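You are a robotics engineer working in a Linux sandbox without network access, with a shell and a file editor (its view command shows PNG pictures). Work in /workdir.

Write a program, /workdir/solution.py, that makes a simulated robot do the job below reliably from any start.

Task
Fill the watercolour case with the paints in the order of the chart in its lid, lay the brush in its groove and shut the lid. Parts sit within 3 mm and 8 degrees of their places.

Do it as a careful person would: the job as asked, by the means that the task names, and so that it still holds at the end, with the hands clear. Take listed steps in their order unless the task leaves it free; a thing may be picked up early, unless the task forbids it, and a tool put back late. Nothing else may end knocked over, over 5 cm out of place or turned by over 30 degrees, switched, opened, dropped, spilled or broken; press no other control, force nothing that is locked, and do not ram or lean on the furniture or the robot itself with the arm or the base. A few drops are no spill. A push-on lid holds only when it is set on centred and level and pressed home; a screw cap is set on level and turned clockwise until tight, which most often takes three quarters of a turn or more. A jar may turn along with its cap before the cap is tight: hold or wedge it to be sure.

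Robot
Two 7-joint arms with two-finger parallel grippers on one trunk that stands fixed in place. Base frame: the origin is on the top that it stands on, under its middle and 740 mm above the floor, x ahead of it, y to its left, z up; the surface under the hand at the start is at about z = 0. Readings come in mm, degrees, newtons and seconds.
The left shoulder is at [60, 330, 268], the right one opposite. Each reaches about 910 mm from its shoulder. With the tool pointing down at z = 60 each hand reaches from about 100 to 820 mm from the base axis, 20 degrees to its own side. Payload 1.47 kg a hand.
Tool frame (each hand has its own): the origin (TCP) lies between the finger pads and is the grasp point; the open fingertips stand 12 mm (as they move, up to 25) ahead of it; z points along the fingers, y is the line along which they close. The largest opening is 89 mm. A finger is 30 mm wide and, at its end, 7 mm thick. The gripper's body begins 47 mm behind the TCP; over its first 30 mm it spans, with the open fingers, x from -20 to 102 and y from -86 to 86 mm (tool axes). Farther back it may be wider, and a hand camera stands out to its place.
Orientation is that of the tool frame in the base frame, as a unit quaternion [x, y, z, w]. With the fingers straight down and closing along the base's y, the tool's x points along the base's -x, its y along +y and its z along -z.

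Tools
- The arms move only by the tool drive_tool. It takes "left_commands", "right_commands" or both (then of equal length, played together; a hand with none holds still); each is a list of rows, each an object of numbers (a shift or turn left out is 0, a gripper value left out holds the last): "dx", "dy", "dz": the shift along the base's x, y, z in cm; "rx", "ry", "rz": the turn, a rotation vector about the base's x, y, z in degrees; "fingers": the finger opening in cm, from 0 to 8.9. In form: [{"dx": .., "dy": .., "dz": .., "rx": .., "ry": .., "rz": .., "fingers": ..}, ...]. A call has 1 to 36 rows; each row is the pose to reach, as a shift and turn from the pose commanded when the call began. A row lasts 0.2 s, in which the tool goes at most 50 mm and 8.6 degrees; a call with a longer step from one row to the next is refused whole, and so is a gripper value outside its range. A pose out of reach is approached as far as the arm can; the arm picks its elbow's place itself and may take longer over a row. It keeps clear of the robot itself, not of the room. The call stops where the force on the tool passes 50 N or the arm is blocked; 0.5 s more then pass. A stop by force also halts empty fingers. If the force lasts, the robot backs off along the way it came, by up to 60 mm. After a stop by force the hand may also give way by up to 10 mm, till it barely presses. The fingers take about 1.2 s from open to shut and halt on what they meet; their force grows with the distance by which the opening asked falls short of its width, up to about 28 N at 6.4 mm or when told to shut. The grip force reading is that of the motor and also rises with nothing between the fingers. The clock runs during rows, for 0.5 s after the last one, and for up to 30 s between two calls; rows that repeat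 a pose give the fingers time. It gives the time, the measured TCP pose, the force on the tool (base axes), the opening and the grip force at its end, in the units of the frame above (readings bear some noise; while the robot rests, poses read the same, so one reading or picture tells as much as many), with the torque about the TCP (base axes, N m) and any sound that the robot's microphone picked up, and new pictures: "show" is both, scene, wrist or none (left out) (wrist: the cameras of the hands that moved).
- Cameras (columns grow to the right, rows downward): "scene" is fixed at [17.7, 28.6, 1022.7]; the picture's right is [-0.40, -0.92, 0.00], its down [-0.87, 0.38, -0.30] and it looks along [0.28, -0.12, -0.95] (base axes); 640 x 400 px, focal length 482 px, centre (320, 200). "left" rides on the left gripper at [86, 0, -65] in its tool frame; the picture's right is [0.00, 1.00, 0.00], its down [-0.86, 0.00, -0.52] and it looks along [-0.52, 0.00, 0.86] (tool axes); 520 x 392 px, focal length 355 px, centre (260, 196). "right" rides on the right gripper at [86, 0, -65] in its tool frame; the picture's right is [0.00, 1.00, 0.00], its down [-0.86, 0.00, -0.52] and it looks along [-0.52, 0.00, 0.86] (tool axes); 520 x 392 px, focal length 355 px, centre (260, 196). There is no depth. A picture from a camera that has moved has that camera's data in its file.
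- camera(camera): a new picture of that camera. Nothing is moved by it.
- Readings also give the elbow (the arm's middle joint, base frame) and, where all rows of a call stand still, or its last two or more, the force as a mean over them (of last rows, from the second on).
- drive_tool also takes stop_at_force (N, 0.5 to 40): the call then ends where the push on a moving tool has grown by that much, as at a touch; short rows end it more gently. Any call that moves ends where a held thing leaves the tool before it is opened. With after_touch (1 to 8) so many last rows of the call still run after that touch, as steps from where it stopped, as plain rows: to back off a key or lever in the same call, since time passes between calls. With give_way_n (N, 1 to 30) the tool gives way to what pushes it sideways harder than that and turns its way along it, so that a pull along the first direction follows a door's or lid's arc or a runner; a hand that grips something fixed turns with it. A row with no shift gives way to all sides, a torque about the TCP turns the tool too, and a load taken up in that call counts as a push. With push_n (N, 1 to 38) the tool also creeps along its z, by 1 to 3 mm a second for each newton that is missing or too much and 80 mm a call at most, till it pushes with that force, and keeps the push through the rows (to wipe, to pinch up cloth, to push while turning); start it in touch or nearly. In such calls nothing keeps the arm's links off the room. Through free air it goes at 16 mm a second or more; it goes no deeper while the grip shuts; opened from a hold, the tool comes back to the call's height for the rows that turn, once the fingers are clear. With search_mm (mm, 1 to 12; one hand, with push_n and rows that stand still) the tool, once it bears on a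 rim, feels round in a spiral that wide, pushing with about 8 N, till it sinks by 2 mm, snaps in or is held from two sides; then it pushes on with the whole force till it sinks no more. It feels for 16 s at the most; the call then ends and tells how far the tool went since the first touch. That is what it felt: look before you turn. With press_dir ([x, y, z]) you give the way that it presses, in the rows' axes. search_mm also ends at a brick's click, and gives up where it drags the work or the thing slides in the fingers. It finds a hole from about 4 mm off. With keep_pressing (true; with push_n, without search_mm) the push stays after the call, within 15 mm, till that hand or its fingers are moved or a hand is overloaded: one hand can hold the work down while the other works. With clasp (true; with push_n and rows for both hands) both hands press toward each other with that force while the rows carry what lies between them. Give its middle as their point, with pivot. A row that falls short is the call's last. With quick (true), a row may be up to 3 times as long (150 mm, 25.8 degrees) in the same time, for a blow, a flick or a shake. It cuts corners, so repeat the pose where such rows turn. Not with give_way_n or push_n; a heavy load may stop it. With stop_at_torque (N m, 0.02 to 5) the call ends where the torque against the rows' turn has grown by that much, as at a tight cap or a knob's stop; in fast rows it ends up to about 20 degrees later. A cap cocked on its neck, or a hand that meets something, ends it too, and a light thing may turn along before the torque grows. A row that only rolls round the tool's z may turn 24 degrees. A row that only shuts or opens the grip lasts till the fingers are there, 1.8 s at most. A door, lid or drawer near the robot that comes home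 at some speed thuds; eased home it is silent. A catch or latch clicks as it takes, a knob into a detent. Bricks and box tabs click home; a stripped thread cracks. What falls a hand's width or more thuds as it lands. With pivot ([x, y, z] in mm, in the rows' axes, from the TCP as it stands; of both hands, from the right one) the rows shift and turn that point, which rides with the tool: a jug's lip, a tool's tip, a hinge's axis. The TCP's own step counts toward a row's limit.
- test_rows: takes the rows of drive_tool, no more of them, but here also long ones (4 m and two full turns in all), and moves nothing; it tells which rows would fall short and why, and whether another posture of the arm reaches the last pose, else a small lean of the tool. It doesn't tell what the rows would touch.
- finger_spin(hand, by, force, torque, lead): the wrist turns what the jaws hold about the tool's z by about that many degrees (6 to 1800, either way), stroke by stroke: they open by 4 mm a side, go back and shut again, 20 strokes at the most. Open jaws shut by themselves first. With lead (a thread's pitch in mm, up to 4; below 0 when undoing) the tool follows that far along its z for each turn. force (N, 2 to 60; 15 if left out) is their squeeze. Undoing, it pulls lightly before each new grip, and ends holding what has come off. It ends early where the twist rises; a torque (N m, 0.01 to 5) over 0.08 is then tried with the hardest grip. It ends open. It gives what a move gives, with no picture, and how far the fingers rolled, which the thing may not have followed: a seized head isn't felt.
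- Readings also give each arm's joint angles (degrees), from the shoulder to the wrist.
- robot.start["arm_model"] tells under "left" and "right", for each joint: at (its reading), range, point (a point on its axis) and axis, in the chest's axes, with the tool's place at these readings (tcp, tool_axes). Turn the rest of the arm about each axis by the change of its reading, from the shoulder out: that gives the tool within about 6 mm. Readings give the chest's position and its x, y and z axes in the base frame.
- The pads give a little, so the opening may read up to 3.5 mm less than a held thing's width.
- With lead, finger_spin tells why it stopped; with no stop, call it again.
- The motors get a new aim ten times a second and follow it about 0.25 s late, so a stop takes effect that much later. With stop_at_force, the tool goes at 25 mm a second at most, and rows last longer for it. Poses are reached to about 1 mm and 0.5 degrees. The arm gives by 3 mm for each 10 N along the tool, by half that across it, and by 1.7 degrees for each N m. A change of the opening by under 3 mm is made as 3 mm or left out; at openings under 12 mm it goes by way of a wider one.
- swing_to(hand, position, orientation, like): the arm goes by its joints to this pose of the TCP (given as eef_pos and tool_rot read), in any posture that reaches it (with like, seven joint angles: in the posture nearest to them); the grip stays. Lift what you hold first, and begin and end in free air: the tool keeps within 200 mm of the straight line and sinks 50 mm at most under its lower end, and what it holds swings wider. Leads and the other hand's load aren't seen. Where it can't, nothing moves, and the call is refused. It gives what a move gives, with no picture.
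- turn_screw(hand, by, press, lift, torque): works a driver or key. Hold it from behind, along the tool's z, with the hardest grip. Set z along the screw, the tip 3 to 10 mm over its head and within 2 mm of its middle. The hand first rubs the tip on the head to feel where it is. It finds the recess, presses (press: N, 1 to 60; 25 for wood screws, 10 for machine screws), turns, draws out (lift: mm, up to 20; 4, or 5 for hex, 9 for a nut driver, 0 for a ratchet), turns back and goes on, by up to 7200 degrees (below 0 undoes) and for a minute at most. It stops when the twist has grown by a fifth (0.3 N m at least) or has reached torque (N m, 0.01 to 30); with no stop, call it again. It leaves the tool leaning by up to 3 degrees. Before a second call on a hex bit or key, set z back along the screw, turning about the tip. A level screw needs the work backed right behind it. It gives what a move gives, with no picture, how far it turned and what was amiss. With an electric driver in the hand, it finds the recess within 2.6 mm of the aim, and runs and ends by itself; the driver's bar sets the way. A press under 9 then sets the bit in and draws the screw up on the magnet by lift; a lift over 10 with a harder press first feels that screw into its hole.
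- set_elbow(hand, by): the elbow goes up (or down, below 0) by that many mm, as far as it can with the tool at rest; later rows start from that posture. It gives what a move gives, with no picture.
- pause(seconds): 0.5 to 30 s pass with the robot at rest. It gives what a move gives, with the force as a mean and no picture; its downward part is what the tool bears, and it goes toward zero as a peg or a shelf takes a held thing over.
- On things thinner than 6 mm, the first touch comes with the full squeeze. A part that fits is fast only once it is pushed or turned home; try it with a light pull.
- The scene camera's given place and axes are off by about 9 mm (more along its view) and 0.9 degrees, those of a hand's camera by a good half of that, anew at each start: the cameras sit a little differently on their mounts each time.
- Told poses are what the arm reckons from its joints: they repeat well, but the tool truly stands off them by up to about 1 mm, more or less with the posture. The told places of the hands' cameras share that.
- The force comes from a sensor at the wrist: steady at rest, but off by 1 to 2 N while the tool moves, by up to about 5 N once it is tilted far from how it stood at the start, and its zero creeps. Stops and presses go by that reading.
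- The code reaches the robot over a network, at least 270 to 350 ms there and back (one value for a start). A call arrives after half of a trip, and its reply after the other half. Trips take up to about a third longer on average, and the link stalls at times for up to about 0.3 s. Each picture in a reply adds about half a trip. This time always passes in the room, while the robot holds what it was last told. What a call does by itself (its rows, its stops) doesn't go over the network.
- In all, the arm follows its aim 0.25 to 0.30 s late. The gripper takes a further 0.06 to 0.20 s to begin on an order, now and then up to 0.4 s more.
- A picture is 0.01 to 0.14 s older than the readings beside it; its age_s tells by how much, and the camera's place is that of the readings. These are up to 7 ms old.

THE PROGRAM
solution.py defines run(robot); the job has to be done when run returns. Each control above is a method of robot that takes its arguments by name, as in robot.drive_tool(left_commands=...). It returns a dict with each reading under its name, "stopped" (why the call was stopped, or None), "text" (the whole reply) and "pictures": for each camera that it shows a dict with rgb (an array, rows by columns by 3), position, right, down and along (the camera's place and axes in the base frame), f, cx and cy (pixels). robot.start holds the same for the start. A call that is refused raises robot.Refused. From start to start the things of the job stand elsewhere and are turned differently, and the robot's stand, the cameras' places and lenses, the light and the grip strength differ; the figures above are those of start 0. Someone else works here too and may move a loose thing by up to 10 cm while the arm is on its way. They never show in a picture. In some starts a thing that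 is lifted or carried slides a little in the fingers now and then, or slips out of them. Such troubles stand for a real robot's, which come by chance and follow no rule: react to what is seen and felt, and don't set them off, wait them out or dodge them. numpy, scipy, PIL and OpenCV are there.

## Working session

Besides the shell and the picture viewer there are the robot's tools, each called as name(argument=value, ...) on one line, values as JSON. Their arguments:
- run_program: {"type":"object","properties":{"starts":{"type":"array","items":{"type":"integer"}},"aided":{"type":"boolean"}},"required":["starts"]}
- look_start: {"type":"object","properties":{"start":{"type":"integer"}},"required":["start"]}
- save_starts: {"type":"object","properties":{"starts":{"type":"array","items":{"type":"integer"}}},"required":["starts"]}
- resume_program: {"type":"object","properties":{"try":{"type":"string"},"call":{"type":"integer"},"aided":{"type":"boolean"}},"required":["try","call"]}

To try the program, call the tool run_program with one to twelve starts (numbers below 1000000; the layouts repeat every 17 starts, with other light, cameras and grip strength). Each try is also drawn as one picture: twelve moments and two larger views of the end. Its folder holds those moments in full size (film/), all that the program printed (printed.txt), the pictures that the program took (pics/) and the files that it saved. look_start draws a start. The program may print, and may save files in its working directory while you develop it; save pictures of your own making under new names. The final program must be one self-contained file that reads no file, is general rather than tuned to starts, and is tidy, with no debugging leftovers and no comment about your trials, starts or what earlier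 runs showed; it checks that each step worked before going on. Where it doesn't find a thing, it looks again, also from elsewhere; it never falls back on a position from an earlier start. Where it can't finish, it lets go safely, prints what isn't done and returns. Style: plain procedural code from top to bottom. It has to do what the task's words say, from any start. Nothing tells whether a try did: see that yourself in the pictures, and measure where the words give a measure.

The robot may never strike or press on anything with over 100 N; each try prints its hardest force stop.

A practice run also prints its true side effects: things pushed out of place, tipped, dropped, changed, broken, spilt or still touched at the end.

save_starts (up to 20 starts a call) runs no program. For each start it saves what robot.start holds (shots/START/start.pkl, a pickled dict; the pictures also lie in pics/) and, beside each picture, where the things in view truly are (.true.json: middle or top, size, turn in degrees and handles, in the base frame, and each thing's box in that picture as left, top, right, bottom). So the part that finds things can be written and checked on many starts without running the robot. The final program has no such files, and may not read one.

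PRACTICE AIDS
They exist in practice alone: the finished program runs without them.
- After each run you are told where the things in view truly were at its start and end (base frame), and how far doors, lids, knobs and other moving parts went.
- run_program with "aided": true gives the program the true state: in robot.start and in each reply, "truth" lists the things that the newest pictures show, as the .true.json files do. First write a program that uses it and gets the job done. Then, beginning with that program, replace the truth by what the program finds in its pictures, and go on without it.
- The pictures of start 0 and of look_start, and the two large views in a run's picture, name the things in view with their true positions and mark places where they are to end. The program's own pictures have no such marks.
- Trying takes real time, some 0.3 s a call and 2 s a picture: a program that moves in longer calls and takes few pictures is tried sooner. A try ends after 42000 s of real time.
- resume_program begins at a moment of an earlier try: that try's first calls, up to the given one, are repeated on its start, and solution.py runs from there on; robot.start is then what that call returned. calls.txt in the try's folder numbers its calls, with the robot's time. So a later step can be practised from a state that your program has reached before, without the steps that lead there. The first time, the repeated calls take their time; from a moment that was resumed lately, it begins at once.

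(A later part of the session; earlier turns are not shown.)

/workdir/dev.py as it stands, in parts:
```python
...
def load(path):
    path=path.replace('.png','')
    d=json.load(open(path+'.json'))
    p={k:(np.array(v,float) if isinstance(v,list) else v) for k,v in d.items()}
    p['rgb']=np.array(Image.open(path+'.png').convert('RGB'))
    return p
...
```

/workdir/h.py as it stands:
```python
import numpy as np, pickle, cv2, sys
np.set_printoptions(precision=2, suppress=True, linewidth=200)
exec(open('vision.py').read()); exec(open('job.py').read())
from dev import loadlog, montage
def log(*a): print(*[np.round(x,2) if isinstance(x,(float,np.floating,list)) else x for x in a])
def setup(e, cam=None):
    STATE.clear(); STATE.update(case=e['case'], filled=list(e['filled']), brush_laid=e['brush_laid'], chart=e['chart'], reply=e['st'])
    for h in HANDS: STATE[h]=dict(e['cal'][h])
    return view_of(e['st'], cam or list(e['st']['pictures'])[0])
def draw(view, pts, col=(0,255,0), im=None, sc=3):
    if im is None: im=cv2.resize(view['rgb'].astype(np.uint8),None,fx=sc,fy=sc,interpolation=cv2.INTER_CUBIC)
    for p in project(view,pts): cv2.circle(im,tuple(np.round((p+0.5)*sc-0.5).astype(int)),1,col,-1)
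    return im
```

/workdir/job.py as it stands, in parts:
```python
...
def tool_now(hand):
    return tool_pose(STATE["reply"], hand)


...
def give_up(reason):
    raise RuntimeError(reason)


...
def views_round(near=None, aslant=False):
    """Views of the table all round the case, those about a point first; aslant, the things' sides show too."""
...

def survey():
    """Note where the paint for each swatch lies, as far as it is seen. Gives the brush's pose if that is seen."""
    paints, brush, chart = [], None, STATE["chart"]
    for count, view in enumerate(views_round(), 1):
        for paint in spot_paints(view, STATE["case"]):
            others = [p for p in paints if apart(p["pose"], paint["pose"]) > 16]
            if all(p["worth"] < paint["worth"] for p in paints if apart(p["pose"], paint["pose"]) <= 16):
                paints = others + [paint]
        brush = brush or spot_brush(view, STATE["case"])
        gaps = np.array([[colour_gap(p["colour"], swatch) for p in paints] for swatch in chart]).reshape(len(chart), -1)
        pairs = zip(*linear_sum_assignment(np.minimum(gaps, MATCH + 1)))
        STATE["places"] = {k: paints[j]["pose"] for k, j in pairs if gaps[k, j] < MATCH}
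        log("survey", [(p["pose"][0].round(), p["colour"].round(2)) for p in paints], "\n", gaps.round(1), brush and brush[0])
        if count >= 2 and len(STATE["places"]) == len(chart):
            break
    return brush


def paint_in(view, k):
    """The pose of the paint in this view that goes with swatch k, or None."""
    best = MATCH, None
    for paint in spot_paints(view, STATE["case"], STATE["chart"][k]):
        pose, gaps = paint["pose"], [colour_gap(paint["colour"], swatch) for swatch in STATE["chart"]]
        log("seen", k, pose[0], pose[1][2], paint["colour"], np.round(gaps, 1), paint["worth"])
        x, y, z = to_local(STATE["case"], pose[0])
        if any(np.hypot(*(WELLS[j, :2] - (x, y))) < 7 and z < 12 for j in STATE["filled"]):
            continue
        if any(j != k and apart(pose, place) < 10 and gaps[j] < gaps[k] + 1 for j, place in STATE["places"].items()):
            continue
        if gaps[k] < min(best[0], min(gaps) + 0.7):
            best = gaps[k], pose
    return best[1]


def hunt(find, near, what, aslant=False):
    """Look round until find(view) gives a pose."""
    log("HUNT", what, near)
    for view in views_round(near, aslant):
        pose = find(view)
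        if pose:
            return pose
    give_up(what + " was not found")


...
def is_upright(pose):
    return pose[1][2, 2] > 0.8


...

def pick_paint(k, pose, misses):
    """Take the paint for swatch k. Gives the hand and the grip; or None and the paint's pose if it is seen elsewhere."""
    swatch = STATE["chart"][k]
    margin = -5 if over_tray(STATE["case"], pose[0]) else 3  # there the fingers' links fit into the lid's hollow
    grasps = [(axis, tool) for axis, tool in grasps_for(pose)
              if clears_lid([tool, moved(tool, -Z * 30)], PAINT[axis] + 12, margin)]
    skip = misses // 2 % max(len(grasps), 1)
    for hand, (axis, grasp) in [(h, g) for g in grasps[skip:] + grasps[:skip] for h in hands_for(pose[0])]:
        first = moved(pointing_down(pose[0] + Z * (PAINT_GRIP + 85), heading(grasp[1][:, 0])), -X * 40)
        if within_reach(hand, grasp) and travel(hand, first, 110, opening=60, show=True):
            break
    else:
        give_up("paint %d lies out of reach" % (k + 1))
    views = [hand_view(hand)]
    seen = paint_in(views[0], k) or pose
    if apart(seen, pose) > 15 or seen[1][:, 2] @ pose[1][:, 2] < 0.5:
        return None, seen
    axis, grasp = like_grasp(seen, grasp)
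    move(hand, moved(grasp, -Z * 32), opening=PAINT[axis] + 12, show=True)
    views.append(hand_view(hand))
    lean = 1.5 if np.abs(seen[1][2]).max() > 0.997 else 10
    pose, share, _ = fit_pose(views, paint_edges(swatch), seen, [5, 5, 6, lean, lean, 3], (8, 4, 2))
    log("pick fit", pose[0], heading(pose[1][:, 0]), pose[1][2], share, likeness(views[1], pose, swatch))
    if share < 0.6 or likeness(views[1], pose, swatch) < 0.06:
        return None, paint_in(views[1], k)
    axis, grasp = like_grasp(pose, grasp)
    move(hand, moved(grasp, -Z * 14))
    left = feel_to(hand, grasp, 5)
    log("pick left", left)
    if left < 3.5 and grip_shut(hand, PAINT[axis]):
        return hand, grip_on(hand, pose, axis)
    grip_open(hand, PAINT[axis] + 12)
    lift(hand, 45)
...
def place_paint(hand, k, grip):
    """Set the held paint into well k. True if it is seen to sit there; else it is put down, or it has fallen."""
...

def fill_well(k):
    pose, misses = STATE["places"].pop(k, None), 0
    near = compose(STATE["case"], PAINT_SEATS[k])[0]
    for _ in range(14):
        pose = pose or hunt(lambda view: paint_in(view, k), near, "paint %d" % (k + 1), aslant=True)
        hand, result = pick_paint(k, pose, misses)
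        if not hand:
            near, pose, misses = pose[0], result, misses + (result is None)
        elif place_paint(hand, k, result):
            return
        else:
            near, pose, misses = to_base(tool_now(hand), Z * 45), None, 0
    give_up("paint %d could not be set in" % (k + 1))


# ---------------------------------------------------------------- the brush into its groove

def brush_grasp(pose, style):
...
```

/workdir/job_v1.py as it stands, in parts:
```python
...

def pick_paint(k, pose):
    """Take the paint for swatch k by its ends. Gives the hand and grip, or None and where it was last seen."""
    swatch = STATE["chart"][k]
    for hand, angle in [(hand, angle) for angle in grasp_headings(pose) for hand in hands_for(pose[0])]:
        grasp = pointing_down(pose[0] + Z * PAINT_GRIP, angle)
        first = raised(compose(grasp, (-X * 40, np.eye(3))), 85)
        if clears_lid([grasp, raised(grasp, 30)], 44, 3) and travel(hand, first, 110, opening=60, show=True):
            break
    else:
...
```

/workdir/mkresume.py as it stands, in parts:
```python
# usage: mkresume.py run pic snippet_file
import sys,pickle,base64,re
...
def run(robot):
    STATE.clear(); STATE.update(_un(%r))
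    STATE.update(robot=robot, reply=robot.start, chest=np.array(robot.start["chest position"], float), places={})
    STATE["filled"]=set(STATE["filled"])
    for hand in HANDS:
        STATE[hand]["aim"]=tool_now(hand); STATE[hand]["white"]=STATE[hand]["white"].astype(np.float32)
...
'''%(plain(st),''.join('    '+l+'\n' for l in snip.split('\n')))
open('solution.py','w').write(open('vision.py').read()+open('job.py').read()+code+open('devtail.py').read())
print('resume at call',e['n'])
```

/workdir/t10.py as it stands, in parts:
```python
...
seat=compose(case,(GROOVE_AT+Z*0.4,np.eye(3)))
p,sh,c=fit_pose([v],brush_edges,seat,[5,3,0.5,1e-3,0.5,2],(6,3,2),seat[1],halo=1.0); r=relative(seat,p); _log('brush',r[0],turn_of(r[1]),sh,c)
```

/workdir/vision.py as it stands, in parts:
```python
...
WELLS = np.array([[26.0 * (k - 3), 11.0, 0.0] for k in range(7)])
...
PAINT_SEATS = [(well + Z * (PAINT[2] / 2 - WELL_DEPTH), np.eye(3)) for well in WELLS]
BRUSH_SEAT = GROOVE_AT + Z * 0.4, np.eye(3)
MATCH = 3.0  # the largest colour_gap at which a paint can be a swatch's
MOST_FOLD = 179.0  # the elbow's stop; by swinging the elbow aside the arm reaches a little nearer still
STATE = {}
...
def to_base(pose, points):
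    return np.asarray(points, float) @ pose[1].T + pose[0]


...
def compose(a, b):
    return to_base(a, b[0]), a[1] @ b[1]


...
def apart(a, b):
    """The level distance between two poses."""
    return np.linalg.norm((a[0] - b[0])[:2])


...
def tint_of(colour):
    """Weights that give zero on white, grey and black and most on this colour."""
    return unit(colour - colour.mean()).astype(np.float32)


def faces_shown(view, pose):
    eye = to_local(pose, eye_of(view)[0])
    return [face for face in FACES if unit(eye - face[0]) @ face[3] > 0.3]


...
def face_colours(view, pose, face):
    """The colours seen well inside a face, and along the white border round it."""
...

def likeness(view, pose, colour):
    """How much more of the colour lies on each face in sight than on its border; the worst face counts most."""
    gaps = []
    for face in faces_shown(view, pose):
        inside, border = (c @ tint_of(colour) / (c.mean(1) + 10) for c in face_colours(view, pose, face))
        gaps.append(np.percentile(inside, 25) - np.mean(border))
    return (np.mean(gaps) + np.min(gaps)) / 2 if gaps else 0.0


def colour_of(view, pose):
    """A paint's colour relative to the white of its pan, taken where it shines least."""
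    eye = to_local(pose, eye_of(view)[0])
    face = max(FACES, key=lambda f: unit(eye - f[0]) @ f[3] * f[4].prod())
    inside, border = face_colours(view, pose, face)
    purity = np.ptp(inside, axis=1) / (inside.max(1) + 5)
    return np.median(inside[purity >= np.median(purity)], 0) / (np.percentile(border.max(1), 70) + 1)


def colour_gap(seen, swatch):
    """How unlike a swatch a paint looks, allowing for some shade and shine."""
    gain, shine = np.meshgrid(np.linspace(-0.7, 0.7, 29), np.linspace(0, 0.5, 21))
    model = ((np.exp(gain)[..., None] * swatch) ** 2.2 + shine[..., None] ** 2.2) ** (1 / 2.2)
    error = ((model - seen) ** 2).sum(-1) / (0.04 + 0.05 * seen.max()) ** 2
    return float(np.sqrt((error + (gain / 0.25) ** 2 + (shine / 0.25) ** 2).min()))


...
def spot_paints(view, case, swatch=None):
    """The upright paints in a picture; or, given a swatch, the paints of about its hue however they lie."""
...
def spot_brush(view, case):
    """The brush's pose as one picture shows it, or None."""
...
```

```bash
cd /workdir; grep -v hardest runs/024_start12/log.txt | grep -v "off seat\|swing_to\|brush grip" | cut -c1-200
```

```text
 378.8    ! call 1 drive_tool ['right q [ 10 -31 -27 150 -16  59  74]']
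 378.8    pic 0 call 1 ['left'] [('case', [298.0, -115.0, 17.0], -88.0, 0), ('yellow', [306.0, -37.0, 27.0], -88.0, 0), ('orange', [307.0, -63.0, 27.0], -88.0, 0), ('red', [308.0, -89.0, 27.0], -88.0,
 380.2 view case 0.77 [ 298. -116.   25.]
 380.2 case fit [-0.1   0.24  0.12] 1.00 122
 380.2 HUNT paint 4 [ 309.35 -114.55   26.8 ]
 380.2    ! call 2 drive_tool ['right q [ 10 -31 -27 150 -16  59  74]']
 385.3    ! call 4 drive_tool ['right q [ 10 -31 -27 150 -16  59  74]']
 385.3    pic 1 call 4 ['left'] 
 387.1 seen 3 [ 309.4  -114.65   26.52] [0.   0.01 1.  ] [0.45 0.25 0.54] [6.2 5.2 4.5 0.9 3.3 4.8 3.9] 23.21
 389.5    ! call 6 drive_tool ['right q [ 10 -31 -27 150 -16  59  74]']
 391.6    pic 2 call 7 ['left'] 
 393.3 seen 3 [ 309.09 -115.07   27.49] [-0.01  0.    1.  ] [0.59 0.45 0.76] [5.4 4.9 4.5 1.7 2.6 4.4 4. ] 17.18
 393.3    pic 3 call 8 ['left'] 
 395.2 pick fit [ 309.41 -115.11   26.83] 92.27 [-0.05 -0.01  1.  ] 0.84 -0.01
 395.2 HUNT paint 4 [ 309.4  -114.65   26.52]
 400.4    pic 4 call 11 ['left'] 
 402.1 seen 3 [ 309.18 -114.6    27.22] [0. 0. 1.] [0.43 0.22 0.52] [6.4 5.3 4.6 0.9 3.4 4.9 4. ] 22.75
 406.6    pic 5 call 14 ['left'] 
 408.2 seen 3 [ 308.98 -115.09   27.23] [-0.01  0.    1.  ] [0.59 0.46 0.76] [5.4 4.9 4.5 1.7 2.6 4.4 4. ] 17.33
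 408.2    pic 6 call 15 ['left'] 
 410.2 pick fit [ 309.03 -115.33   27.44] 92.27 [-0.04 -0.    1.  ] 0.80 0.02
 410.2 HUNT paint 4 [ 309.18 -114.6    27.22]
 415.4    pic 7 call 18 ['left'] 
 417.0 seen 3 [ 309.53 -114.82   26.89] [-0.    0.01  1.  ] [0.48 0.26 0.59] [6.2 5.2 4.6 0.9 3.2 4.9 4.1] 23.54
 431.0    pic 8 call 25 ['right'] 
 432.5 seen 3 [ 309.23 -113.94   27.98] [-0.  0.  1.] [0.64 0.51 0.85] [5.6 5.3 5.  2.1 2.6 5.  4.6] 16.25
 432.5    pic 9 call 26 ['right'] 
 434.5 pick fit [ 309.62 -114.28   26.15] 92.77 [ 0.02 -0.01  1.  ] 0.88 0.12
 437.4 pick left 0.57
 447.3    pic 10 call 34 ['right'] [('purple', [309.0, -114.0, 46.0], 92.0, 1), ('brush', [268.0, -116.0, 25.0], -87.0, 45)]
 449.7 grip [ 0.12  0.44 23.2 ] [ 0.01  0.33 -0.03] 1.00 76
 449.7 case fit [-0.58  0.46 -0.59] 1.00 41
 452.7 INSERT [-0.22  0.39  6.29] [ 0.1 -0.3  0.1]
 452.7    pic 11 call 37 ['right'] [('red', [308.0, -89.0, 27.0], -89.0, 0), ('purple', [309.0, -114.0, 46.0], 92.0, 0)]
 454.1 grip [ 0.16  0.46 23.15] [ 0.02  0.35 -0.04] 1.00 76
 454.1 case fit [-0.1  -0.08 -0.49] 1.00 42
 457.2 INSERT [0.12 0.16 6.04] [ 0.2 -0.4  0. ]
 457.2    pic 12 call 40 ['right'] [('purple', [309.0, -114.0, 45.0], 92.0, 0)]
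 458.7 grip [ 0.14  0.46 23.12] [ 0.04  0.23 -0.11] 1.00 76
 458.7 case fit [ 0.13 -0.12 -0.4 ] 1.00 41
 461.9 INSERT [0.44 0.4  5.29] [-0.1 -0.2  0.1]
 461.9    ! call 43 drive_tool ['the right tool went since the first touch: [-1.0, -0.5, -5.0]', 'stopped in row 2 (right hand): it sank and bears again, or is held from two sides; the commanded pose 
 465.1 SEARCH [ 0.99 -0.83  0.09] [ 0.8 -0.1  0.4]
 466.9    pic 13 call 45 ['right'] [('purple', [309.0, -115.0, 27.0], 92.0, 0), ('brush', [267.0, -116.0, 25.0], -88.0, 45)]
 468.4 case fit [ 0.01  0.37 -0.58] 1.00 50
 468.4 sits 3 [1.03]
 468.4 HUNT paint 1 [305.62 -35.94  26.8 ]
 479.0    pic 14 call 51 ['left'] 
 481.3 seen 0 [306.27 -37.12  26.64] [-0.    0.01  1.  ] [0.96 0.7  0.07] [0.8 2.7 5.3 8.4 8.9 7.6 4.1] 47.42
 481.3 seen 0 [ 262.97 -154.98   35.26] [-1. -0.  0.] [0.59 0.45 0.19] [2.4 2.6 3.3 5.5 6.3 4.6 1.8] 14.08
 485.9    pic 15 call 54 ['left'] 
 487.6 seen 0 [305.62 -37.75  28.06] [-0.01 -0.    1.  ] [1.04 0.91 0.43] [1.7 3.6 4.9 7.3 8.  6.2 4.3] 24.94
 487.6    pic 16 call 55 ['left'] 
 489.7 pick fit [305.96 -37.78  27.68] 92.26 [-0.04  0.    1.  ] 0.74 0.01
 489.7 HUNT paint 1 [306.27 -37.12  26.64]
 494.8    pic 17 call 58 ['left'] 
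 496.4 seen 0 [306.31 -36.75  26.35] [0.   0.01 1.  ] [0.96 0.69 0.07] [0.8 2.7 5.2 8.3 8.9 7.6 4.1] 46.98
 496.4 seen 0 [ 261.47 -157.17   37.3 ] [-0.97 -0.23 -0.11] [0.59 0.46 0.21] [2.4 2.6 3.2 5.4 6.2 4.5 1.8] 10.58
 496.4    pic 18 call 59 ['left'] 
 498.9 seen 0 [305.82 -36.44  26.43] [-0.    0.02  1.  ] [1.02 0.86 0.33] [1.3 3.5 4.8 7.5 8.2 6.5 4.3] 35.71
 498.9    pic 19 call 60 ['left'] 
 500.9 pick fit [305.84 -36.72  26.52] 91.91 [-0.01  0.01  1.  ] 1.00 0.66
 503.8 pick left 8.18
 506.2 HUNT paint 1 [306.31 -36.75  26.35]
 506.2    pic 20 call 65 ['left'] 
 508.5 seen 0 [305.98 -36.94  26.51] [-0.    0.01  1.  ] [1.   0.72 0.07] [0.8 2.7 5.3 8.5 9.1 7.7 4.2] 46.00
 523.4    pic 21 call 74 ['left'] 
 525.2 seen 0 [306.59 -36.64  27.35] [ 0.01 -0.    1.  ] [0.98 0.71 0.05] [0.8 2.7 5.4 8.6 9.2 7.9 4.3] 53.69
 525.2 seen 0 [ 271.4  -148.21   34.1 ] [-1. -0.  0.] [0.45 0.35 0.13] [3.2 3.1 3.5 5.4 6.4 4.4 1.1] 10.26
 525.2    pic 22 call 75 ['left'] 
 527.2 pick fit [306.22 -36.69  26.57] 92.09 [0.04 0.   1.  ] 0.89 0.40
 530.2 pick left 0.25
 540.5    pic 23 call 83 ['left'] [('yellow', [305.0, -35.0, 46.0], 93.0, 2)]
 543.0 grip [-0.79  0.32 23.92] [ 0.02 -0.87 -0.02] 1.00 76
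 543.0 case fit [-0.14 -0.91  0.31] 0.95 39
 546.0 INSERT [0.32 0.34 6.96] [-0.1  0.4  0.9]
 546.0    pic 24 call 86 ['left'] [('yellow', [306.0, -36.0, 46.0], 92.0, 1), ('orange', [307.0, -63.0, 27.0], -87.0, 0)]
 547.4 grip [-0.53  0.28 23.63] [ 0.02 -0.87 -0.01] 1.00 76
 547.4 case fit [-0.22  0.27 -0.03] 0.95 39
 551.4 INSERT [ 0.03 -0.06 -0.11] [-0.3  0.5  0.7]
 553.2    pic 25 call 90 ['left'] [('yellow', [306.0, -37.0, 27.0], 92.0, 0)]
 554.7 case fit [ 0.08 -0.3  -0.11] 0.96 49
 554.7 sits 0 [1.]
 554.7 HUNT paint 7 [ 311.39 -192.81   26.8 ]
 574.6    pic 26 call 101 ['right'] 
 576.0 seen 6 [307.24 -33.92  20.88] [-0.02  0.01  1.  ] [0.92 0.9  0.41] [2.  4.  5.1 6.9 7.6 5.5 4.3] 45.82
 576.0 seen 6 [ 311.62 -192.14   29.  ] [-0.    0.01  1.  ] [0.39 0.26 0.15] [4.4 3.3 3.2 4.7 6.  4.2 0.6] 22.61
 576.0 seen 6 [ 253.86 -285.99   21.48] [-0.97  0.12  0.2 ] [2.67 2.23 1.71] [ 9.  11.3 13.6 14.5 15.3 15.4 15.1] 3.10
 591.5    pic 27 call 110 ['right'] 
 593.0 seen 6 [ 312.44 -192.96   27.86] [-0. -0.  1.] [0.44 0.29 0.18] [3.9 3.  2.8 4.6 5.8 4.3 0.5] 19.16
 593.0 seen 6 [306.96 -58.06  27.36] [0.35 0.01 0.94] [0.87 0.53 0.28] [2.3 1.4 2.6 6.  6.7 5.7 2.6] 15.03
 593.0 seen 6 [283.34  26.54  18.53] [-1. -0. -0.] [0.46 0.34 0.19] [3.4 3.  3.1 4.7 5.7 4.  0.9] 6.85
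 593.0    pic 28 call 111 ['right'] 
 595.2 pick fit [ 312.3  -192.78   26.75] 91.99 [-0.02  0.    1.  ] 0.89 0.19
 598.1 pick left 0.48
 600.4    pic 29 call 115 ['right'] [('brown', [311.0, -192.0, 46.0], -88.0, 1)]
 602.2 grip [-0.11  0.43 24.43] [ 0.01 -0.27 -0.03] 1.00 76
 602.2 case fit [-0.22 -0.03 -0.46] 1.00 33
 606.2 INSERT [-0.04 -0.02  0.43] [-0.2 -0.4  0.4]
 607.4    pic 30 call 119 ['right'] [('brown', [312.0, -192.0, 27.0], -88.0, 0)]
 608.9 case fit [ 0.15  0.01 -0.75] 1.00 18
 608.9 sits 6 [0.78]
 608.9 HUNT the brush [ 297.33 -115.3    25.  ]
 624.9    pic 31 call 128 ['right'] 
 643.8    pic 32 call 138 ['right'] 
 645.7    pic 33 call 139 ['right'] 
 648.3 brush fit ('tip', 0) [ 266.74 -116.65   24.67] -88.10 -0.67 0.88 221
 652.0 brush left 4.38
 654.2    ! call 143 drive_tool ['stopped in row 2 (right hand): the held thing left the tool; the commanded pose is now the measured one', 'STOPPED stopped in row 2 (right hand): the held thing left 
 654.2    pic 34 call 143 ['right'] [('orange', [307.0, -62.0, 27.0], -87.0, 0), ('red', [308.0, -88.0, 27.0], -89.0, 0)]
 655.5 HUNT the brush [ 265.7 -102.9   99. ]
 666.7    pic 35 call 149 ['left'] 
 677.9    pic 36 call 154 ['right'] 
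 680.2    ! call 155 drive_tool ['right q [  4 -26  46 160  28  42 113]']
 680.2    pic 37 call 155 ['right'] 
 682.7 brush fit ('tip', 0) [ 266.8  -116.6    24.93] -87.74 -0.85 0.85 215
 682.7    ! call 156 drive_tool ['right q [  0 -18  52 160  26  33 117]']
 684.1    ! call 157 drive_tool ['right q [ -2 -15  54 161  24  30 118]']
 686.0 brush left 4.15
 686.0    ! call 158 drive_tool ['right q [ -1 -15  54 160  25  31 118]']
 688.1    ! call 159 drive_tool ['right q [ -1 -15  54 160  24  31 118]']
 690.4    ! call 160 drive_tool ['right q [  4 -26  48 159  28  43 114]']
 691.7 HUNT the brush [ 266.22 -116.02   28.98]
 711.2    pic 38 call 172 ['right'] [('red', [308.0, -88.0, 27.0], -88.0, 0), ('brush', [268.0, -116.0, 25.0], -88.0, 43)]
 730.0    pic 39 call 182 ['right'] 
 731.9    pic 40 call 183 ['right'] 
 734.3 brush fit ('tip', 0) [ 267.76 -116.98   27.15] -87.36 -0.26 0.78 197
 738.3 brush left 2.03
 740.5    ! call 187 drive_tool ['stopped in row 2 (right hand): the held thing left the tool; the commanded pose is now the measured one', 'STOPPED stopped in row 2 (right hand): the held thing left 
 740.5    pic 41 call 187 ['right'] [('orange', [308.0, -62.0, 27.0], -87.0, 0), ('brush', [268.0, -116.0, 25.0], -88.0, 45)]
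 741.6 HUNT the brush [ 267.5 -103.1   99.5]
 752.7    pic 42 call 193 ['left'] 
 764.0    pic 43 call 198 ['right'] 
 766.3    ! call 199 drive_tool ['right q [  4 -26  46 160  28  42 113]']
 766.3    pic 44 call 199 ['right'] 
 768.9 brush fit ('tip', 0) [ 267.22 -115.56   23.18] -87.52 -1.41 0.85 214
 768.9    ! call 200 drive_tool ['right q [  0 -17  52 160  25  33 117]']
 770.4    ! call 201 drive_tool ['right q [ -2 -14  54 161  24  30 118]']
 772.1 brush left 5.88
 772.1    ! call 202 drive_tool ['right q [ -1 -16  54 161  25  31 118]']
 774.7    ! call 203 drive_tool ['right q [ -1 -16  54 161  24  31 118]']
 777.1    ! call 204 drive_tool ['right q [  4 -26  48 159  28  43 115]']
 778.3 HUNT the brush [ 267.12 -115.54   28.04]
 798.0    pic 45 call 216 ['right'] [('red', [308.0, -88.0, 27.0], -89.0, 0), ('brush', [267.0, -116.0, 25.0], -88.0, 48), ('lid', [380.0, -112.0, 68.0], 112.0, None)]
 816.9    pic 46 call 226 ['right'] 
 818.7    pic 47 call 227 ['right'] 
 821.3 brush fit ('tip', 0) [ 267.16 -115.79   24.78] -87.70 -0.76 0.85 214
 824.8 brush left 4.35
 827.0    ! call 231 drive_tool ['stopped in row 2 (right hand): the held thing left the tool; the commanded pose is now the measured one', 'STOPPED stopped in row 2 (right hand): the held thing left 
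 827.0    pic 48 call 231 ['right'] [('brush', [268.0, -116.0, 25.0], -88.0, 45)]
 828.1 HUNT the brush [ 266.7 -102.    99. ]
 839.5    pic 49 call 237 ['left'] 
 850.8    pic 50 call 242 ['right'] 
 853.1    ! call 243 drive_tool ['right q [  4 -26  46 160  28  42 113]']
 853.1    pic 51 call 243 ['right'] 
 855.5 brush fit ('tip', 0) [ 267.43 -115.68   24.35] -87.23 -1.02 0.86 216
 855.5    ! call 244 drive_tool ['right q [  0 -17  52 160  25  33 117]']
 857.1    ! call 245 drive_tool ['right q [ -1 -14  54 161  24  30 118]']
 859.1 brush left 4.83
 859.1    ! call 246 drive_tool ['right q [ -1 -15  53 160  24  31 118]']
 861.1    ! call 247 drive_tool ['right q [ -1 -15  53 160  24  31 118]']
 863.1    ! call 248 drive_tool ['right q [  4 -25  47 159  28  43 114]']
 864.4 HUNT the brush [ 267.84 -115.59   26.49]
 885.3    pic 52 call 261 ['right'] [('case', [299.0, -115.0, 17.0], -88.0, 0), ('brown', [313.0, -192.0, 27.0], -88.0, 0), ('brush', [267.0, -115.0, 25.0], -88.0, 45)]
 902.8    pic 53 call 270 ['right'] 
 904.7    pic 54 call 271 ['right'] 
 907.3 brush fit ('tip', 0) [ 267.04 -115.77   24.95] -88.07 -0.94 0.84 212
 911.0 brush left 4.38
 916.8 HUNT the brush [ 266.54 -115.81   26.67]
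 937.5    pic 55 call 289 ['right'] [('yellow', [306.0, -36.0, 27.0], 92.0, 0), ('green', [312.0, -166.0, 27.0], -88.0, 0), ('brush', [268.0, -115.0, 25.0], -88.0, 36)]
 952.1    pic 56 call 295 ['left'] 
 955.6    pic 57 call 296 ['left'] 
 958.2 brush fit ('tip', 0) [ 267.9  -114.37   24.22] -87.81 -1.28 0.77 194
 961.8 brush left 5.48
 967.4    pic 58 call 300 ['left'] [('red', [308.0, -88.0, 27.0], -88.0, 0), ('brush', [266.0, -117.0, 48.0], -88.0, 39)]
 969.9 case fit [1.29 0.04 0.5 ] 1.00 46
 973.8 brush in 0.96
 983.8    pic 59 call 309 ['left'] [('brush', [267.0, -116.0, 25.0], -88.0, 45)]
 985.5 view case 0.73 [ 300. -116.   25.]
 985.5 case fit [0.7  0.36 0.22] 0.99 79
 990.3    pic 60 call 312 ['left'] 
 992.1 view case 0.75 [ 300. -116.   25.]
 992.1 case fit [-0.21  0.2   0.17] 1.00 122
 992.1 sits 0 [1.39 0.99]
 992.1 sits 1 [0.45 0.77]
 992.1 sits 2 [0.7  0.78]
 992.1 sits 3 [0.97 1.26]
 992.1 sits 4 [1.09 0.94]
 992.1 sits 5 [1.32 3.23]
 992.1 sits 6 [0.78 2.82]
 992.1 brush sits [ 0.22 -0.73  0.02] [ 0.    0.09 -0.55] 0.74
 992.1 brush sits [ 0.45 -0.47  0.07] [ 0.    0.1  -0.29] 0.71
1006.9 arc True [-1.4  0.3 -0.4]
1009.8 ease 2.11 [-0.2  0.3  0.9]
1009.8    ! call 317 drive_tool ['heard: thud']
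1024.6 lid top 0.20 [-0.4  0.5  0.6]
1024.6    pic 61 call 322 ['left'] [('yellow', [306.0, -37.0, 27.0], 92.0, 0), ('brush', [267.0, -116.0, 25.0], -88.0, 41), ('lid', [299.0, -115.0, 37.0], -0.0, None)]
1026.1 True
```

```bash
cd /workdir && nproc && cat > t26.py <<'EOF'
import os; os.environ['OMP_NUM_THREADS']='1'
exec(open('h.py').read())
import glob,re
from multiprocessing import Pool
cv2.setNumThreads(1)
NAMES="yellow orange red purple blue green brown".split()
def job(run):
    L=pickle.load(open(run+'/log.pkl','rb')); out=[]; T={}
    for j,e in enumerate(L[:62]):
        for x in e['st'].get('truth',[]):
            if 'paint' in x['name']: T[x['name'].split()[0]]=np.array(x['centre'])
        if e['chart'] is None: continue
        cam=list(e['st']['pictures'])[0]
        if cam=='scene' or e['st'][cam+'_width']<55: continue
        for p in e['st']['pictures'].values(): p['rgb']=cv2.imdecode(p['rgb'],-1)
        v=setup(e)
        for k in range(7):
            for p in spot_paints(v,STATE['case'],STATE['chart'][k]):
                gaps=[colour_gap(p['colour'],s) for s in STATE['chart']]
                if gaps[k]<min(3.5,min(gaps)+0.7):
                    d={n:np.linalg.norm(c[:2]-p['pose'][0][:2]) for n,c in T.items()}; n=min(d,key=d.get)
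                    out.append(dict(run=run,j=j,k=k,gap=gaps[k],worth=p['worth'],who=n if d[n]<14 else None,d=d[n],pose=p['pose'],filled=k in STATE['filled'],z=v['tool'][0][2],
                        rest=int(abs(p['pose'][1][2]).argmax())))
    return out
if __name__=='__main__':
    with Pool(int(sys.argv[1])) as P: R=sum(P.map(job,sorted(glob.glob('runs/021_*'))),[])
    pickle.dump(R,open('fp.pkl','wb'))
EOF
time timeout 560 python3 t26.py $(nproc)
```

```text
2
real	2m1.918s
user	3m41.710s
sys	0m0.997s
```

```bash
cd /workdir && cat > t27.py <<'EOF'
import pickle,numpy as np
np.set_printoptions(precision=2, suppress=True, linewidth=200)
R=pickle.load(open('fp.pkl','rb'))
NAMES="yellow orange red purple blue green brown".split()
for k in range(7):
    t=[r for r in R if r['k']==k and r['who']==NAMES[k] and r['pose'][0][2]<22]
    print(NAMES[k],len(t),'gap',np.percentile([r['gap'] for r in t],[50,90,99,100]),'worth',np.percentile([r['worth'] for r in t],[0,1,5,20,50]),'not upright',sum(r['rest']!=2 or r['pose'][1][2,2]<0 for r in t))
    f=[r for r in R if r['k']==k and r['who']!=NAMES[k] and r['gap']<3]
    w=[r for r in f if r['who']]
    print('   other paints',[(r['who'],round(r['gap'],1),int(r['worth']),r['rest']) for r in w if r['who'] in ('pink','teal') or r['gap']<2.2][:25], len(w))
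    f=[r for r in f if not r['who']]
    print('   false',len(f))
    for r in sorted(f,key=lambda r:-r['worth'])[:14]: print('      ',r['run'][9:],r['j'],r['pose'][0].round(),r['pose'][1][2],'gap %.1f worth %.1f'%(r['gap'],r['worth']))
EOF
python3 t27.py
```

```text
yellow 28 gap [1.02 1.25 1.34 1.34] worth [22.86 26.75 37.27 40.13 44.81] not upright 0
   other paints [] 1
   false 17
       start3 53 [ 270. -141.   36.] [-0.98 -0.17 -0.06] gap 2.4 worth 14.4
       start3 56 [ 270. -141.   36.] [-0.98 -0.19 -0.03] gap 2.1 worth 13.2
       start3 47 [ 269. -142.   38.] [-0.96 -0.26 -0.09] gap 2.2 worth 12.5
       start6 44 [ 280. -147.   34.] [-1.  0.  0.] gap 1.2 worth 11.0
       start9 51 [ 272. -163.   36.] [-1.  0. -0.] gap 0.9 worth 10.4
       start9 54 [ 260. -160.   41.] [-1. -0.  0.] gap 1.6 worth 9.9
       start14 48 [ 286. -161.   37.] [-1.  0. -0.] gap 1.0 worth 9.7
       start12 48 [ 274. -165.   36.] [-1.  0.  0.] gap 0.9 worth 8.8
       start5 45 [ 273. -159.   35.] [-1.  0. -0.] gap 1.0 worth 8.3
       start9 61 [ 273. -162.   36.] [-1.  0.  0.] gap 0.9 worth 7.9
       start3 41 [ 264. -412.   20.] [-0.99 -0.08 -0.1 ] gap 1.2 worth 7.1
       start9 57 [ 258. -160.   39.] [-1. -0.  0.] gap 1.0 worth 6.9
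       start3 17 [ 261. -313.   24.] [ 0.    1.   -0.06] gap 1.8 worth 5.4
       start9 52 [ 262. -157.   38.] [-1. -0.  0.] gap 2.2 worth 5.4
orange 27 gap [0.73 1.38 1.41 1.41] worth [ 9.73 15.94 34.23 39.51 59.26] not upright 0
   other paints [('brown', 2.2, 20, 2)] 3
   false 6
       start3 56 [ 270. -141.   36.] [-0.98 -0.19 -0.03] gap 2.6 worth 13.2
       start8 44 [ 301. -199.   40.] [ 0.04 -0.    1.  ] gap 2.0 worth 6.6
       start3 17 [ 261. -313.   24.] [ 0.    1.   -0.06] gap 2.5 worth 5.4
       start9 52 [ 262. -157.   38.] [-1. -0.  0.] gap 2.6 worth 5.4
       start7 48 [ 265. -151.   38.] [-1.  0.  0.] gap 2.4 worth 2.9
       start14 49 [ 276. -159.   37.] [-1. -0. -0.] gap 2.6 worth 1.8
red 29 gap [1.15 1.33 2.17 2.45] worth [40.36 41.94 46.38 51.25 56.96] not upright 2
   other paints [('pink', 2.5, 14, 2), ('pink', 2.9, 19, 2), ('pink', 2.3, 24, 2), ('pink', 2.8, 18, 2), ('pink', 2.3, 26, 2), ('pink', 2.4, 25, 2), ('pink', 2.7, 18, 2), ('pink', 2.5, 25, 2), ('pink', 2.9, 18, 2), ('pink', 2.6, 25, 2), ('pink', 2.4, 13, 2), ('pink', 2.3, 13, 2), ('pink', 2.4, 8, 2), ('pink', 2.2, 8, 2)] 20
   false 2
       start8 44 [ 301. -199.   40.] [ 0.04 -0.    1.  ] gap 2.2 worth 6.6
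       start8 49 [374.  65.  18.] [-0.99  0.1   0.04] gap 2.5 worth 5.3
purple 31 gap [1.09 1.36 1.52 1.52] worth [14.55 14.81 15.75 18.34 19.71] not upright 0
   other paints [] 0
   false 0
blue 57 gap [1.01 1.14 1.29 1.37] worth [15.35 15.51 16.18 31.25 43.28] not upright 0
   other paints [] 1
   false 0
green 39 gap [1.28 2.58 3.42 3.43] worth [ 7.52  7.63  8.69 11.77 24.48] not upright 1
   other paints [] 0
   false 0
brown 57 gap [0.93 1.42 1.57 1.62] worth [16.08 16.24 16.86 28.46 31.05] not upright 0
   other paints [('yellow', 1.6, 21, 2), ('orange', 2.0, 14, 2), ('red', 2.0, 40, 2), ('orange', 2.1, 55, 2), ('orange', 2.0, 53, 2), ('orange', 2.1, 54, 2), ('orange', 1.9, 54, 2)] 8
   false 19
       start4 44 [ 315. -217.   41.] [-1.   -0.01  0.  ] gap 2.7 worth 22.1
       start3 50 [ 270. -139.   37.] [-1.   -0.01 -0.  ] gap 1.4 worth 19.6
       start3 53 [ 270. -141.   36.] [-0.98 -0.17 -0.06] gap 1.7 worth 14.4
       start1 26 [ 355. -238.   20.] [-1. -0. -0.] gap 0.9 worth 14.3
       start3 25 [ 347. -229.   20.] [-1.    0.    0.01] gap 0.3 worth 14.3
       start3 59 [ 271. -141.   36.] [-0.99 -0.13  0.  ] gap 1.4 worth 14.2
       start3 56 [ 270. -141.   36.] [-0.98 -0.19 -0.03] gap 2.0 worth 13.2
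       start9 27 [ 343. -241.   21.] [-1.  0. -0.] gap 0.4 worth 12.8
       start3 47 [ 269. -142.   38.] [-0.96 -0.26 -0.09] gap 1.9 worth 12.5
       start11 25 [ 353. -246.   20.] [-1. -0.  0.] gap 1.4 worth 11.9
       start4 59 [ 271. -144.   41.] [-1.   -0.01  0.03] gap 1.4 worth 9.9
       start4 53 [ 272. -143.   38.] [-1.  0. -0.] gap 1.2 worth 9.6
       start14 26 [ 352. -238.   20.] [-1.   -0.    0.01] gap 0.5 worth 9.3
       start8 48 [ 256. -144.   34.] [-1.  0. -0.] gap 1.2 worth 6.8
```

```bash
cd /workdir && cat > t28.py <<'EOF'
import glob,re,numpy as np
from scipy.optimize import linear_sum_assignment
np.set_printoptions(precision=2, suppress=True, linewidth=200)
for run in sorted(glob.glob('runs/02[01]_*')):
    t=open(run+'/log.txt').read()
    ms=re.findall(r'survey .*\n( \[\[[^A-Za-z]*?\]\])',t)
    for m in ms[1:]:
        g=np.array([[float(x) for x in re.findall(r'\d+\.\d*',row)] for row in m.strip().split('\n')])
        r,c=linear_sum_assignment(np.minimum(g,4))
        print(run[5:],len(ms),g[r,c],'spares',np.delete(g,c,1).min(0))
EOF
python3 t28.py
```

```text
020_start13 2 [1.5 1.5 0.9 1.1 1.1 2.7 1. ] spares [4.1 3.7]
020_start15 2 [1.9 1.3 0.9 1.3 1.1 2.1 0.9] spares [3.6 3.7]
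020_start16 2 [1.7 1.5 0.8 0.9 1.2 2.1 0.9] spares [4.  3.7]
020_start2 2 [1.1 1.6 1.  1.1 1.1 2.9 1.3] spares [3.4 3.9]
021_start1 3 [1.1 3.9 0.8 0.8 1.1 2.5 0.8] spares [3.6]
021_start1 3 [1.1 1.  0.8 0.8 1.1 2.5 0.8] spares [3.9 4.1]
021_start10 2 [1.  1.4 1.3 1.1 1.1 2.5 0.9] spares [3.5 3.6]
021_start11 2 [1.  1.4 0.8 0.9 1.1 2.2 0.9] spares [3.3 3.6]
021_start12 4 [1.1 4.3 0.9 0.7 1.1 3.2 0.9] spares [3.5]
021_start12 4 [1.1 0.6 0.9 0.7 1.1 3.2 0.9] spares [4.3 3.8]
021_start12 4 [0.7 0.6 1.  0.7 0.9 1.3 0.9] spares [4.3 3.8]
021_start14 3 [1.2 1.4 0.9 1.2 1.2 6.9 0.9] spares [4.1 3.6]
021_start14 3 [1.2 1.4 0.9 1.2 1.2 0.8 0.9] spares [3.6 3.5]
021_start3 3 [1.2 1.4 0.9 1.2 1.  3.4 1. ] spares [4.  3.7]
021_start3 3 [1.2 1.4 0.9 1.2 1.  1.  1. ] spares [3.7 3.9]
021_start4 3 [1.3 1.4 0.8 1.1 1.  3.6 1. ] spares [4.  3.5]
021_start4 3 [1.3 1.4 0.8 1.1 1.  0.9 0.7] spares [3.5 3.8]
021_start5 3 [1.  3.6 0.9 1.3 1.2 1.9 0.9] spares [3.8]
021_start5 3 [1.  0.6 0.9 1.3 1.2 1.9 0.9] spares [3.8 3.7]
021_start6 3 [1.3 1.1 0.8 1.5 1.1 3.1 1.5] spares [4.  4.2]
021_start6 3 [1.3 1.1 0.8 1.5 1.1 1.5 1.5] spares [4.2 4.4]
021_start7 2 [1.  1.4 0.8 1.4 1.  2.1 1.5] spares [3.6 4. ]
021_start8 4 [1.3 4.9 1.1 1.3 1.2 3.4 1.2] spares [3.7]
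021_start8 4 [1.3 0.6 1.1 1.3 1.2 3.4 1.2] spares [4.6 3.7]
021_start8 4 [0.8 0.6 1.2 1.3 1.  1.5 1.2] spares [4.6 3.7]
021_start9 4 [1.  1.3 0.7 1.5 1.4 3.6 0.9] spares [3.4 3.5]
021_start9 4 [1.  0.6 0.7 1.5 1.4 3.6 0.9] spares [3.5 4.1]
021_start9 4 [0.7 0.6 1.1 1.5 1.4 1.6 0.9] spares [3.5 4.1]
```

```bash
cd /workdir && python3 - <<'EOF'
j=open('job.py').read()
def cut(a,b,new):
    global j
    i=j.index(a); k=j.index(b,i)
    j=j[:i]+new+j[k:]
def rep(a,b):
    global j
    assert j.count(a)==1,(a,j.count(a))
    j=j.replace(a,b)
cut("def survey():","def hunt(",'''def survey():
    """Note where the paint for each swatch lies, and the spare paints. Gives the brush's pose if that is seen."""
    paints, brush, chart = [], None, STATE["chart"]
    for count, view in enumerate(views_round(), 1):
        for paint in spot_paints(view, STATE["case"]):
            others = [p for p in paints if apart(p["pose"], paint["pose"]) > 16]
            if all(p["worth"] < paint["worth"] for p in paints if apart(p["pose"], paint["pose"]) <= 16):
                paints = others + [paint]
        brush = brush or spot_brush(view, STATE["case"])
        gaps = np.array([[colour_gap(p["colour"], swatch) for p in paints] for swatch in chart]).reshape(len(chart), -1)
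        pairs = [(k, j) for k, j in zip(*linear_sum_assignment(np.minimum(gaps, MATCH))) if gaps[k, j] < MATCH]
        STATE["places"] = {k: paints[j]["pose"] for k, j in pairs}
        STATE["spares"] = [p for j, p in enumerate(paints) if j not in dict(pairs).values() and gaps[:, j].min() > SURE]
        log("survey", [(p["pose"][0].round(), p["colour"].round(2)) for p in paints], "\\n", gaps.round(1), brush and brush[0])
        if count >= 2 and sum(gaps[pair] < SURE for pair in pairs) == len(chart):
            break
    return brush


def is_another(paint, k):
    """Whether a paint is not the one for swatch k, by its colour or by the place where it lies."""
    pose, spares = paint["pose"], STATE["spares"]
    gaps = [colour_gap(paint["colour"], colour) for colour in [*STATE["chart"], *(p["colour"] for p in spares)]]
    log("seen", k, pose[0], pose[1][2], paint["colour"], np.round(gaps, 1), paint["worth"])
    known = [*STATE["places"].items(), *enumerate((p["pose"] for p in spares), len(WELLS))]
    seats = [compose(STATE["case"], PAINT_SEATS[j]) for j in STATE["filled"]]
    return (gaps[k] > min(MATCH, min(gaps) + 0.6)
            or any(apart(pose, seat) < 7 and pose[0][2] < seat[0][2] + 10 for seat in seats)
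            or any(apart(pose, place) < 10 and gaps[j] < gaps[k] + 1.5 for j, place in known))


def paint_in(view, k, expected=None):
    """The pose of the paint in this view that goes with swatch k, or None."""
    found = []
    for paint in spot_paints(view, STATE["case"], STATE["chart"][k]):
        pose = paint["pose"]
        doubt = colour_gap(paint["colour"], STATE["chart"][k]) + (not is_upright(pose)) - min(paint["worth"], 30) / 15
        doubt += sum(apart(pose, miss) < 12 for miss in STATE["misses"])
        if doubt < MATCH and not is_another(paint, k):
            found.append((doubt - 2 * bool(expected and apart(pose, expected) < 15), pose))
    return min(found, key=lambda item: item[0])[1] if found else None


''')
rep("seen = paint_in(views[0], k) or pose","seen = paint_in(views[0], k, pose) or pose")
rep("def pick_paint(k, pose, misses):","def pick_paint(k, pose):")
rep("    skip = misses // 2 % max(len(grasps), 1)\n",'''    skip = sum(apart(pose, miss) < 12 for miss in STATE["misses"]) // 2 % max(len(grasps), 1)\n''')
rep('''share, likeness(views[1], pose, swatch))
    if share < 0.6 or likeness(views[1], pose, swatch) < 0.06:
''','''share, likenesses(views[1], pose, swatch))
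    if share < 0.6 or max(likenesses(views[1], pose, swatch)) < 0.1:
''')
cut("def fill_well(k):","# ---------------------------------------------------------------- the brush into",'''def fill_well(k):
    pose, STATE["misses"] = STATE["places"].pop(k, None), []
    near = compose(STATE["case"], PAINT_SEATS[k])[0]
    for _ in range(14):
        pose = pose or hunt(lambda view: paint_in(view, k), near, "paint %d" % (k + 1), aslant=True)
        hand, result = pick_paint(k, pose)
        if not hand:
            STATE["misses"].append(pose)
            near, pose = pose[0], result
        elif place_paint(hand, k, result):
            return
        else:
            near, pose, STATE["misses"] = to_base(tool_now(hand), Z * 45), None, []
    give_up("paint %d could not be set in" % (k + 1))


''')
open('job.py','w').write(j)
v=open('vision.py').read()
a=v[v.index("def likeness(view, pose, colour):"):v.index("def colour_of(")]
v=v.replace(a,'''def likenesses(view, pose, colour):
    """How much more of the colour lies on each face in sight than on its border."""
    gaps = []
    for face in faces_shown(view, pose):
        inside, border = (c @ tint_of(colour) / (c.mean(1) + 10) for c in face_colours(view, pose, face))
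        gaps.append(np.percentile(inside, 25) - np.mean(border))
    return gaps or [0.0]


def likeness(view, pose, colour):
    """The faces' likenesses as one figure, in which the worst face counts most."""
    gaps = likenesses(view, pose, colour)
    return (np.mean(gaps) + np.min(gaps)) / 2


''')
v=v.replace("MATCH = 3.0  # the largest colour_gap at which a paint can be a swatch's","SURE, MATCH = 2.0, 3.0  # the colour_gap below which a paint surely is a swatch's, and below which it can be")
open('vision.py','w').write(v)
m=open('mkresume.py').read()
m=m.replace("places={})","places={}, spares=[], misses=[])")
open('mkresume.py','w').write(m)
EOF
grep -n "pic \|pick fit\|grip " runs/021_start12/log.txt | cut -c1-140 | sed -n 10,75p
```

```text
43:  65.3    pic 9 call 30 ['right'] 
57:  81.9    pic 10 call 38 ['left'] 
72:  95.5    pic 11 call 44 ['right'] 
92: 116.4    pic 12 call 55 ['right'] 
109: 134.2    pic 13 call 63 ['left'] 
120: 139.8    pic 14 call 65 ['left'] 
123: 142.1    pic 15 call 66 ['left'] 
124: 144.0 pick fit [288.74 181.87  17.41] 95.66 [-0.02 -0.01  1.  ] 0.98 0.55
130: 149.1    pic 16 call 70 ['left'] [('yellow', [305.0, -37.0, 45.0], -87.0, 1)]
131: 152.4 grip [-0.47  0.32 24.81] [-0.07 -0.59  0.18] 1.00 76
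138: 158.2    pic 17 call 74 ['left'] [('yellow', [306.0, -37.0, 27.0], -88.0, 0)]
146: 168.3    pic 18 call 79 ['right'] 
150: 169.9    pic 19 call 80 ['right'] 
151: 171.8 pick fit [ 325.86 -314.12   16.4 ] 77.92 [-0.01  0.    1.  ] 1.00 0.73
157: 176.8    pic 20 call 84 ['right'] [('orange', [307.0, -63.0, 45.0], -88.0, 1)]
158: 180.6 grip [ 0.25  0.44 24.35] [-0.03 -0.03  0.09] 0.99 75
165: 186.2    pic 21 call 88 ['right'] [('orange', [307.0, -63.0, 27.0], -88.0, 0)]
174: 197.3    pic 22 call 94 ['left'] 
177: 199.2    pic 23 call 95 ['left'] 
178: 201.2 pick fit [383.5  146.39  16.71] 104.14 [-0.02 -0.    1.  ] 0.87 0.67
184: 206.4    pic 24 call 99 ['left'] [('red', [307.0, -88.0, 46.0], -88.0, 1)]
185: 210.7 grip [-0.53  0.33 23.62] [-0.02 -0.33  0.07] 1.00 76
192: 215.9    pic 25 call 103 ['left'] [('red', [308.0, -89.0, 27.0], -88.0, 0)]
198: 222.8    pic 26 call 106 ['right'] 
201: 224.9    pic 27 call 107 ['right'] 
202: 226.8 pick fit [ 390.77 -405.15   16.15] 87.06 [-0.01  0.01  1.  ] 0.96 0.34
210: 237.0    pic 28 call 113 ['right'] [('purple', [308.0, -115.0, 46.0], -88.0, 0)]
211: 239.1 grip [ 0.06  0.42 24.01] [-0.   -0.1   0.02] 1.00 76
217: 242.1    pic 29 call 116 ['right'] 
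218: 243.5 grip [ 0.12  0.42 23.92] [-0.   -0.12  0.01] 1.00 76
225: 248.9    pic 30 call 120 ['right'] [('purple', [309.0, -115.0, 27.0], -88.0, 0)]
232: 256.5    pic 31 call 124 ['left'] 
235: 258.4    pic 32 call 125 ['left'] 
236: 260.4 pick fit [378.4  206.42  16.99] 94.87 [-0.01 -0.    1.  ] 0.99 0.53
242: 265.5    pic 33 call 129 ['left'] [('blue', [309.0, -141.0, 45.0], -88.0, 1)]
243: 270.6 grip [-0.49  0.31 24.46] [ 0.01 -0.48 -0.03] 1.00 76
249: 273.9    pic 34 call 132 ['left'] [('blue', [311.0, -140.0, 46.0], -88.0, 0)]
250: 275.4 grip [-0.4   0.31 24.28] [ 0.03 -0.75 -0.06] 1.00 76
257: 280.8    pic 35 call 136 ['left'] [('blue', [310.0, -141.0, 27.0], -88.0, 0)]
261: 282.2    pic 36 call 137 ['left'] 
264: 285.9    pic 37 call 138 ['left'] 
265: 287.8 pick fit [282.92 107.2   16.41] 77.66 [-0.02  0.    1.  ] 1.00 0.34
271: 292.8    pic 38 call 142 ['left'] [('green', [310.0, -167.0, 46.0], -88.0, 1)]
272: 296.5 grip [ 0.02  0.31 23.65] [-0.03 -0.25  0.08] 1.00 76
279: 302.0    pic 39 call 146 ['left'] [('green', [311.0, -166.0, 27.0], -88.0, 0)]
285: 309.1    pic 40 call 149 ['right'] 
288: 311.8    pic 41 call 150 ['right'] 
289: 313.8 pick fit [ 395.93 -285.83   16.37] 103.57 [-0.02 -0.    1.  ] 1.00 0.28
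295: 319.0    pic 42 call 154 ['right'] [('brown', [311.0, -192.0, 46.0], -88.0, 1)]
296: 322.5 grip [ 0.28  0.44 24.25] [-0.   -0.01  0.02] 1.00 76
302: 325.6    pic 43 call 157 ['right'] [('brown', [312.0, -192.0, 46.0], -88.0, 0)]
303: 327.1 grip [ 0.32  0.44 24.19] [-0.01 -0.06  0.04] 1.00 76
310: 332.3    pic 44 call 161 ['right'] [('brown', [312.0, -192.0, 27.0], -88.0, 0)]
315: 335.6    pic 45 call 163 ['right'] 
317: 338.4    pic 46 call 164 ['right'] 
325: 349.3    pic 47 call 169 ['right'] [('brush', [267.0, -117.0, 48.0], -87.0, 22)]
326: 351.4 brush grip [13.97  0.22 21.48] [-0.   -0.01  0.49] 0.63 80
327: 351.4 brush grip [14.21  0.14 21.45] [-0.05  0.67  0.57] 0.68 86
328: 351.4 brush grip [11.57  0.73 24.29] [  0.02 -10.11   0.22] 0.55 63
329: 351.4 brush grip [10.29  0.1  17.65] [-0.04 12.92  0.25] 0.46 58
330: 351.4 brush grip [11.1   0.69 25.88] [  0.04 -15.35   0.25] 0.50 57
331: 351.4 brush grip [11.11  0.05 15.63] [ 0.03 26.89 -0.1 ] 0.34 43
332: 351.4 brush grip [12.46  0.42 28.24] [  0.02 -27.83   0.06] 0.43 47
341: 358.8    pic 48 call 175 ['right'] [('brush', [267.0, -116.0, 25.0], -87.0, 45)]
349: 369.7    pic 49 call 179 ['left'] 
355: 376.9    pic 50 call 182 ['left'] 
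```

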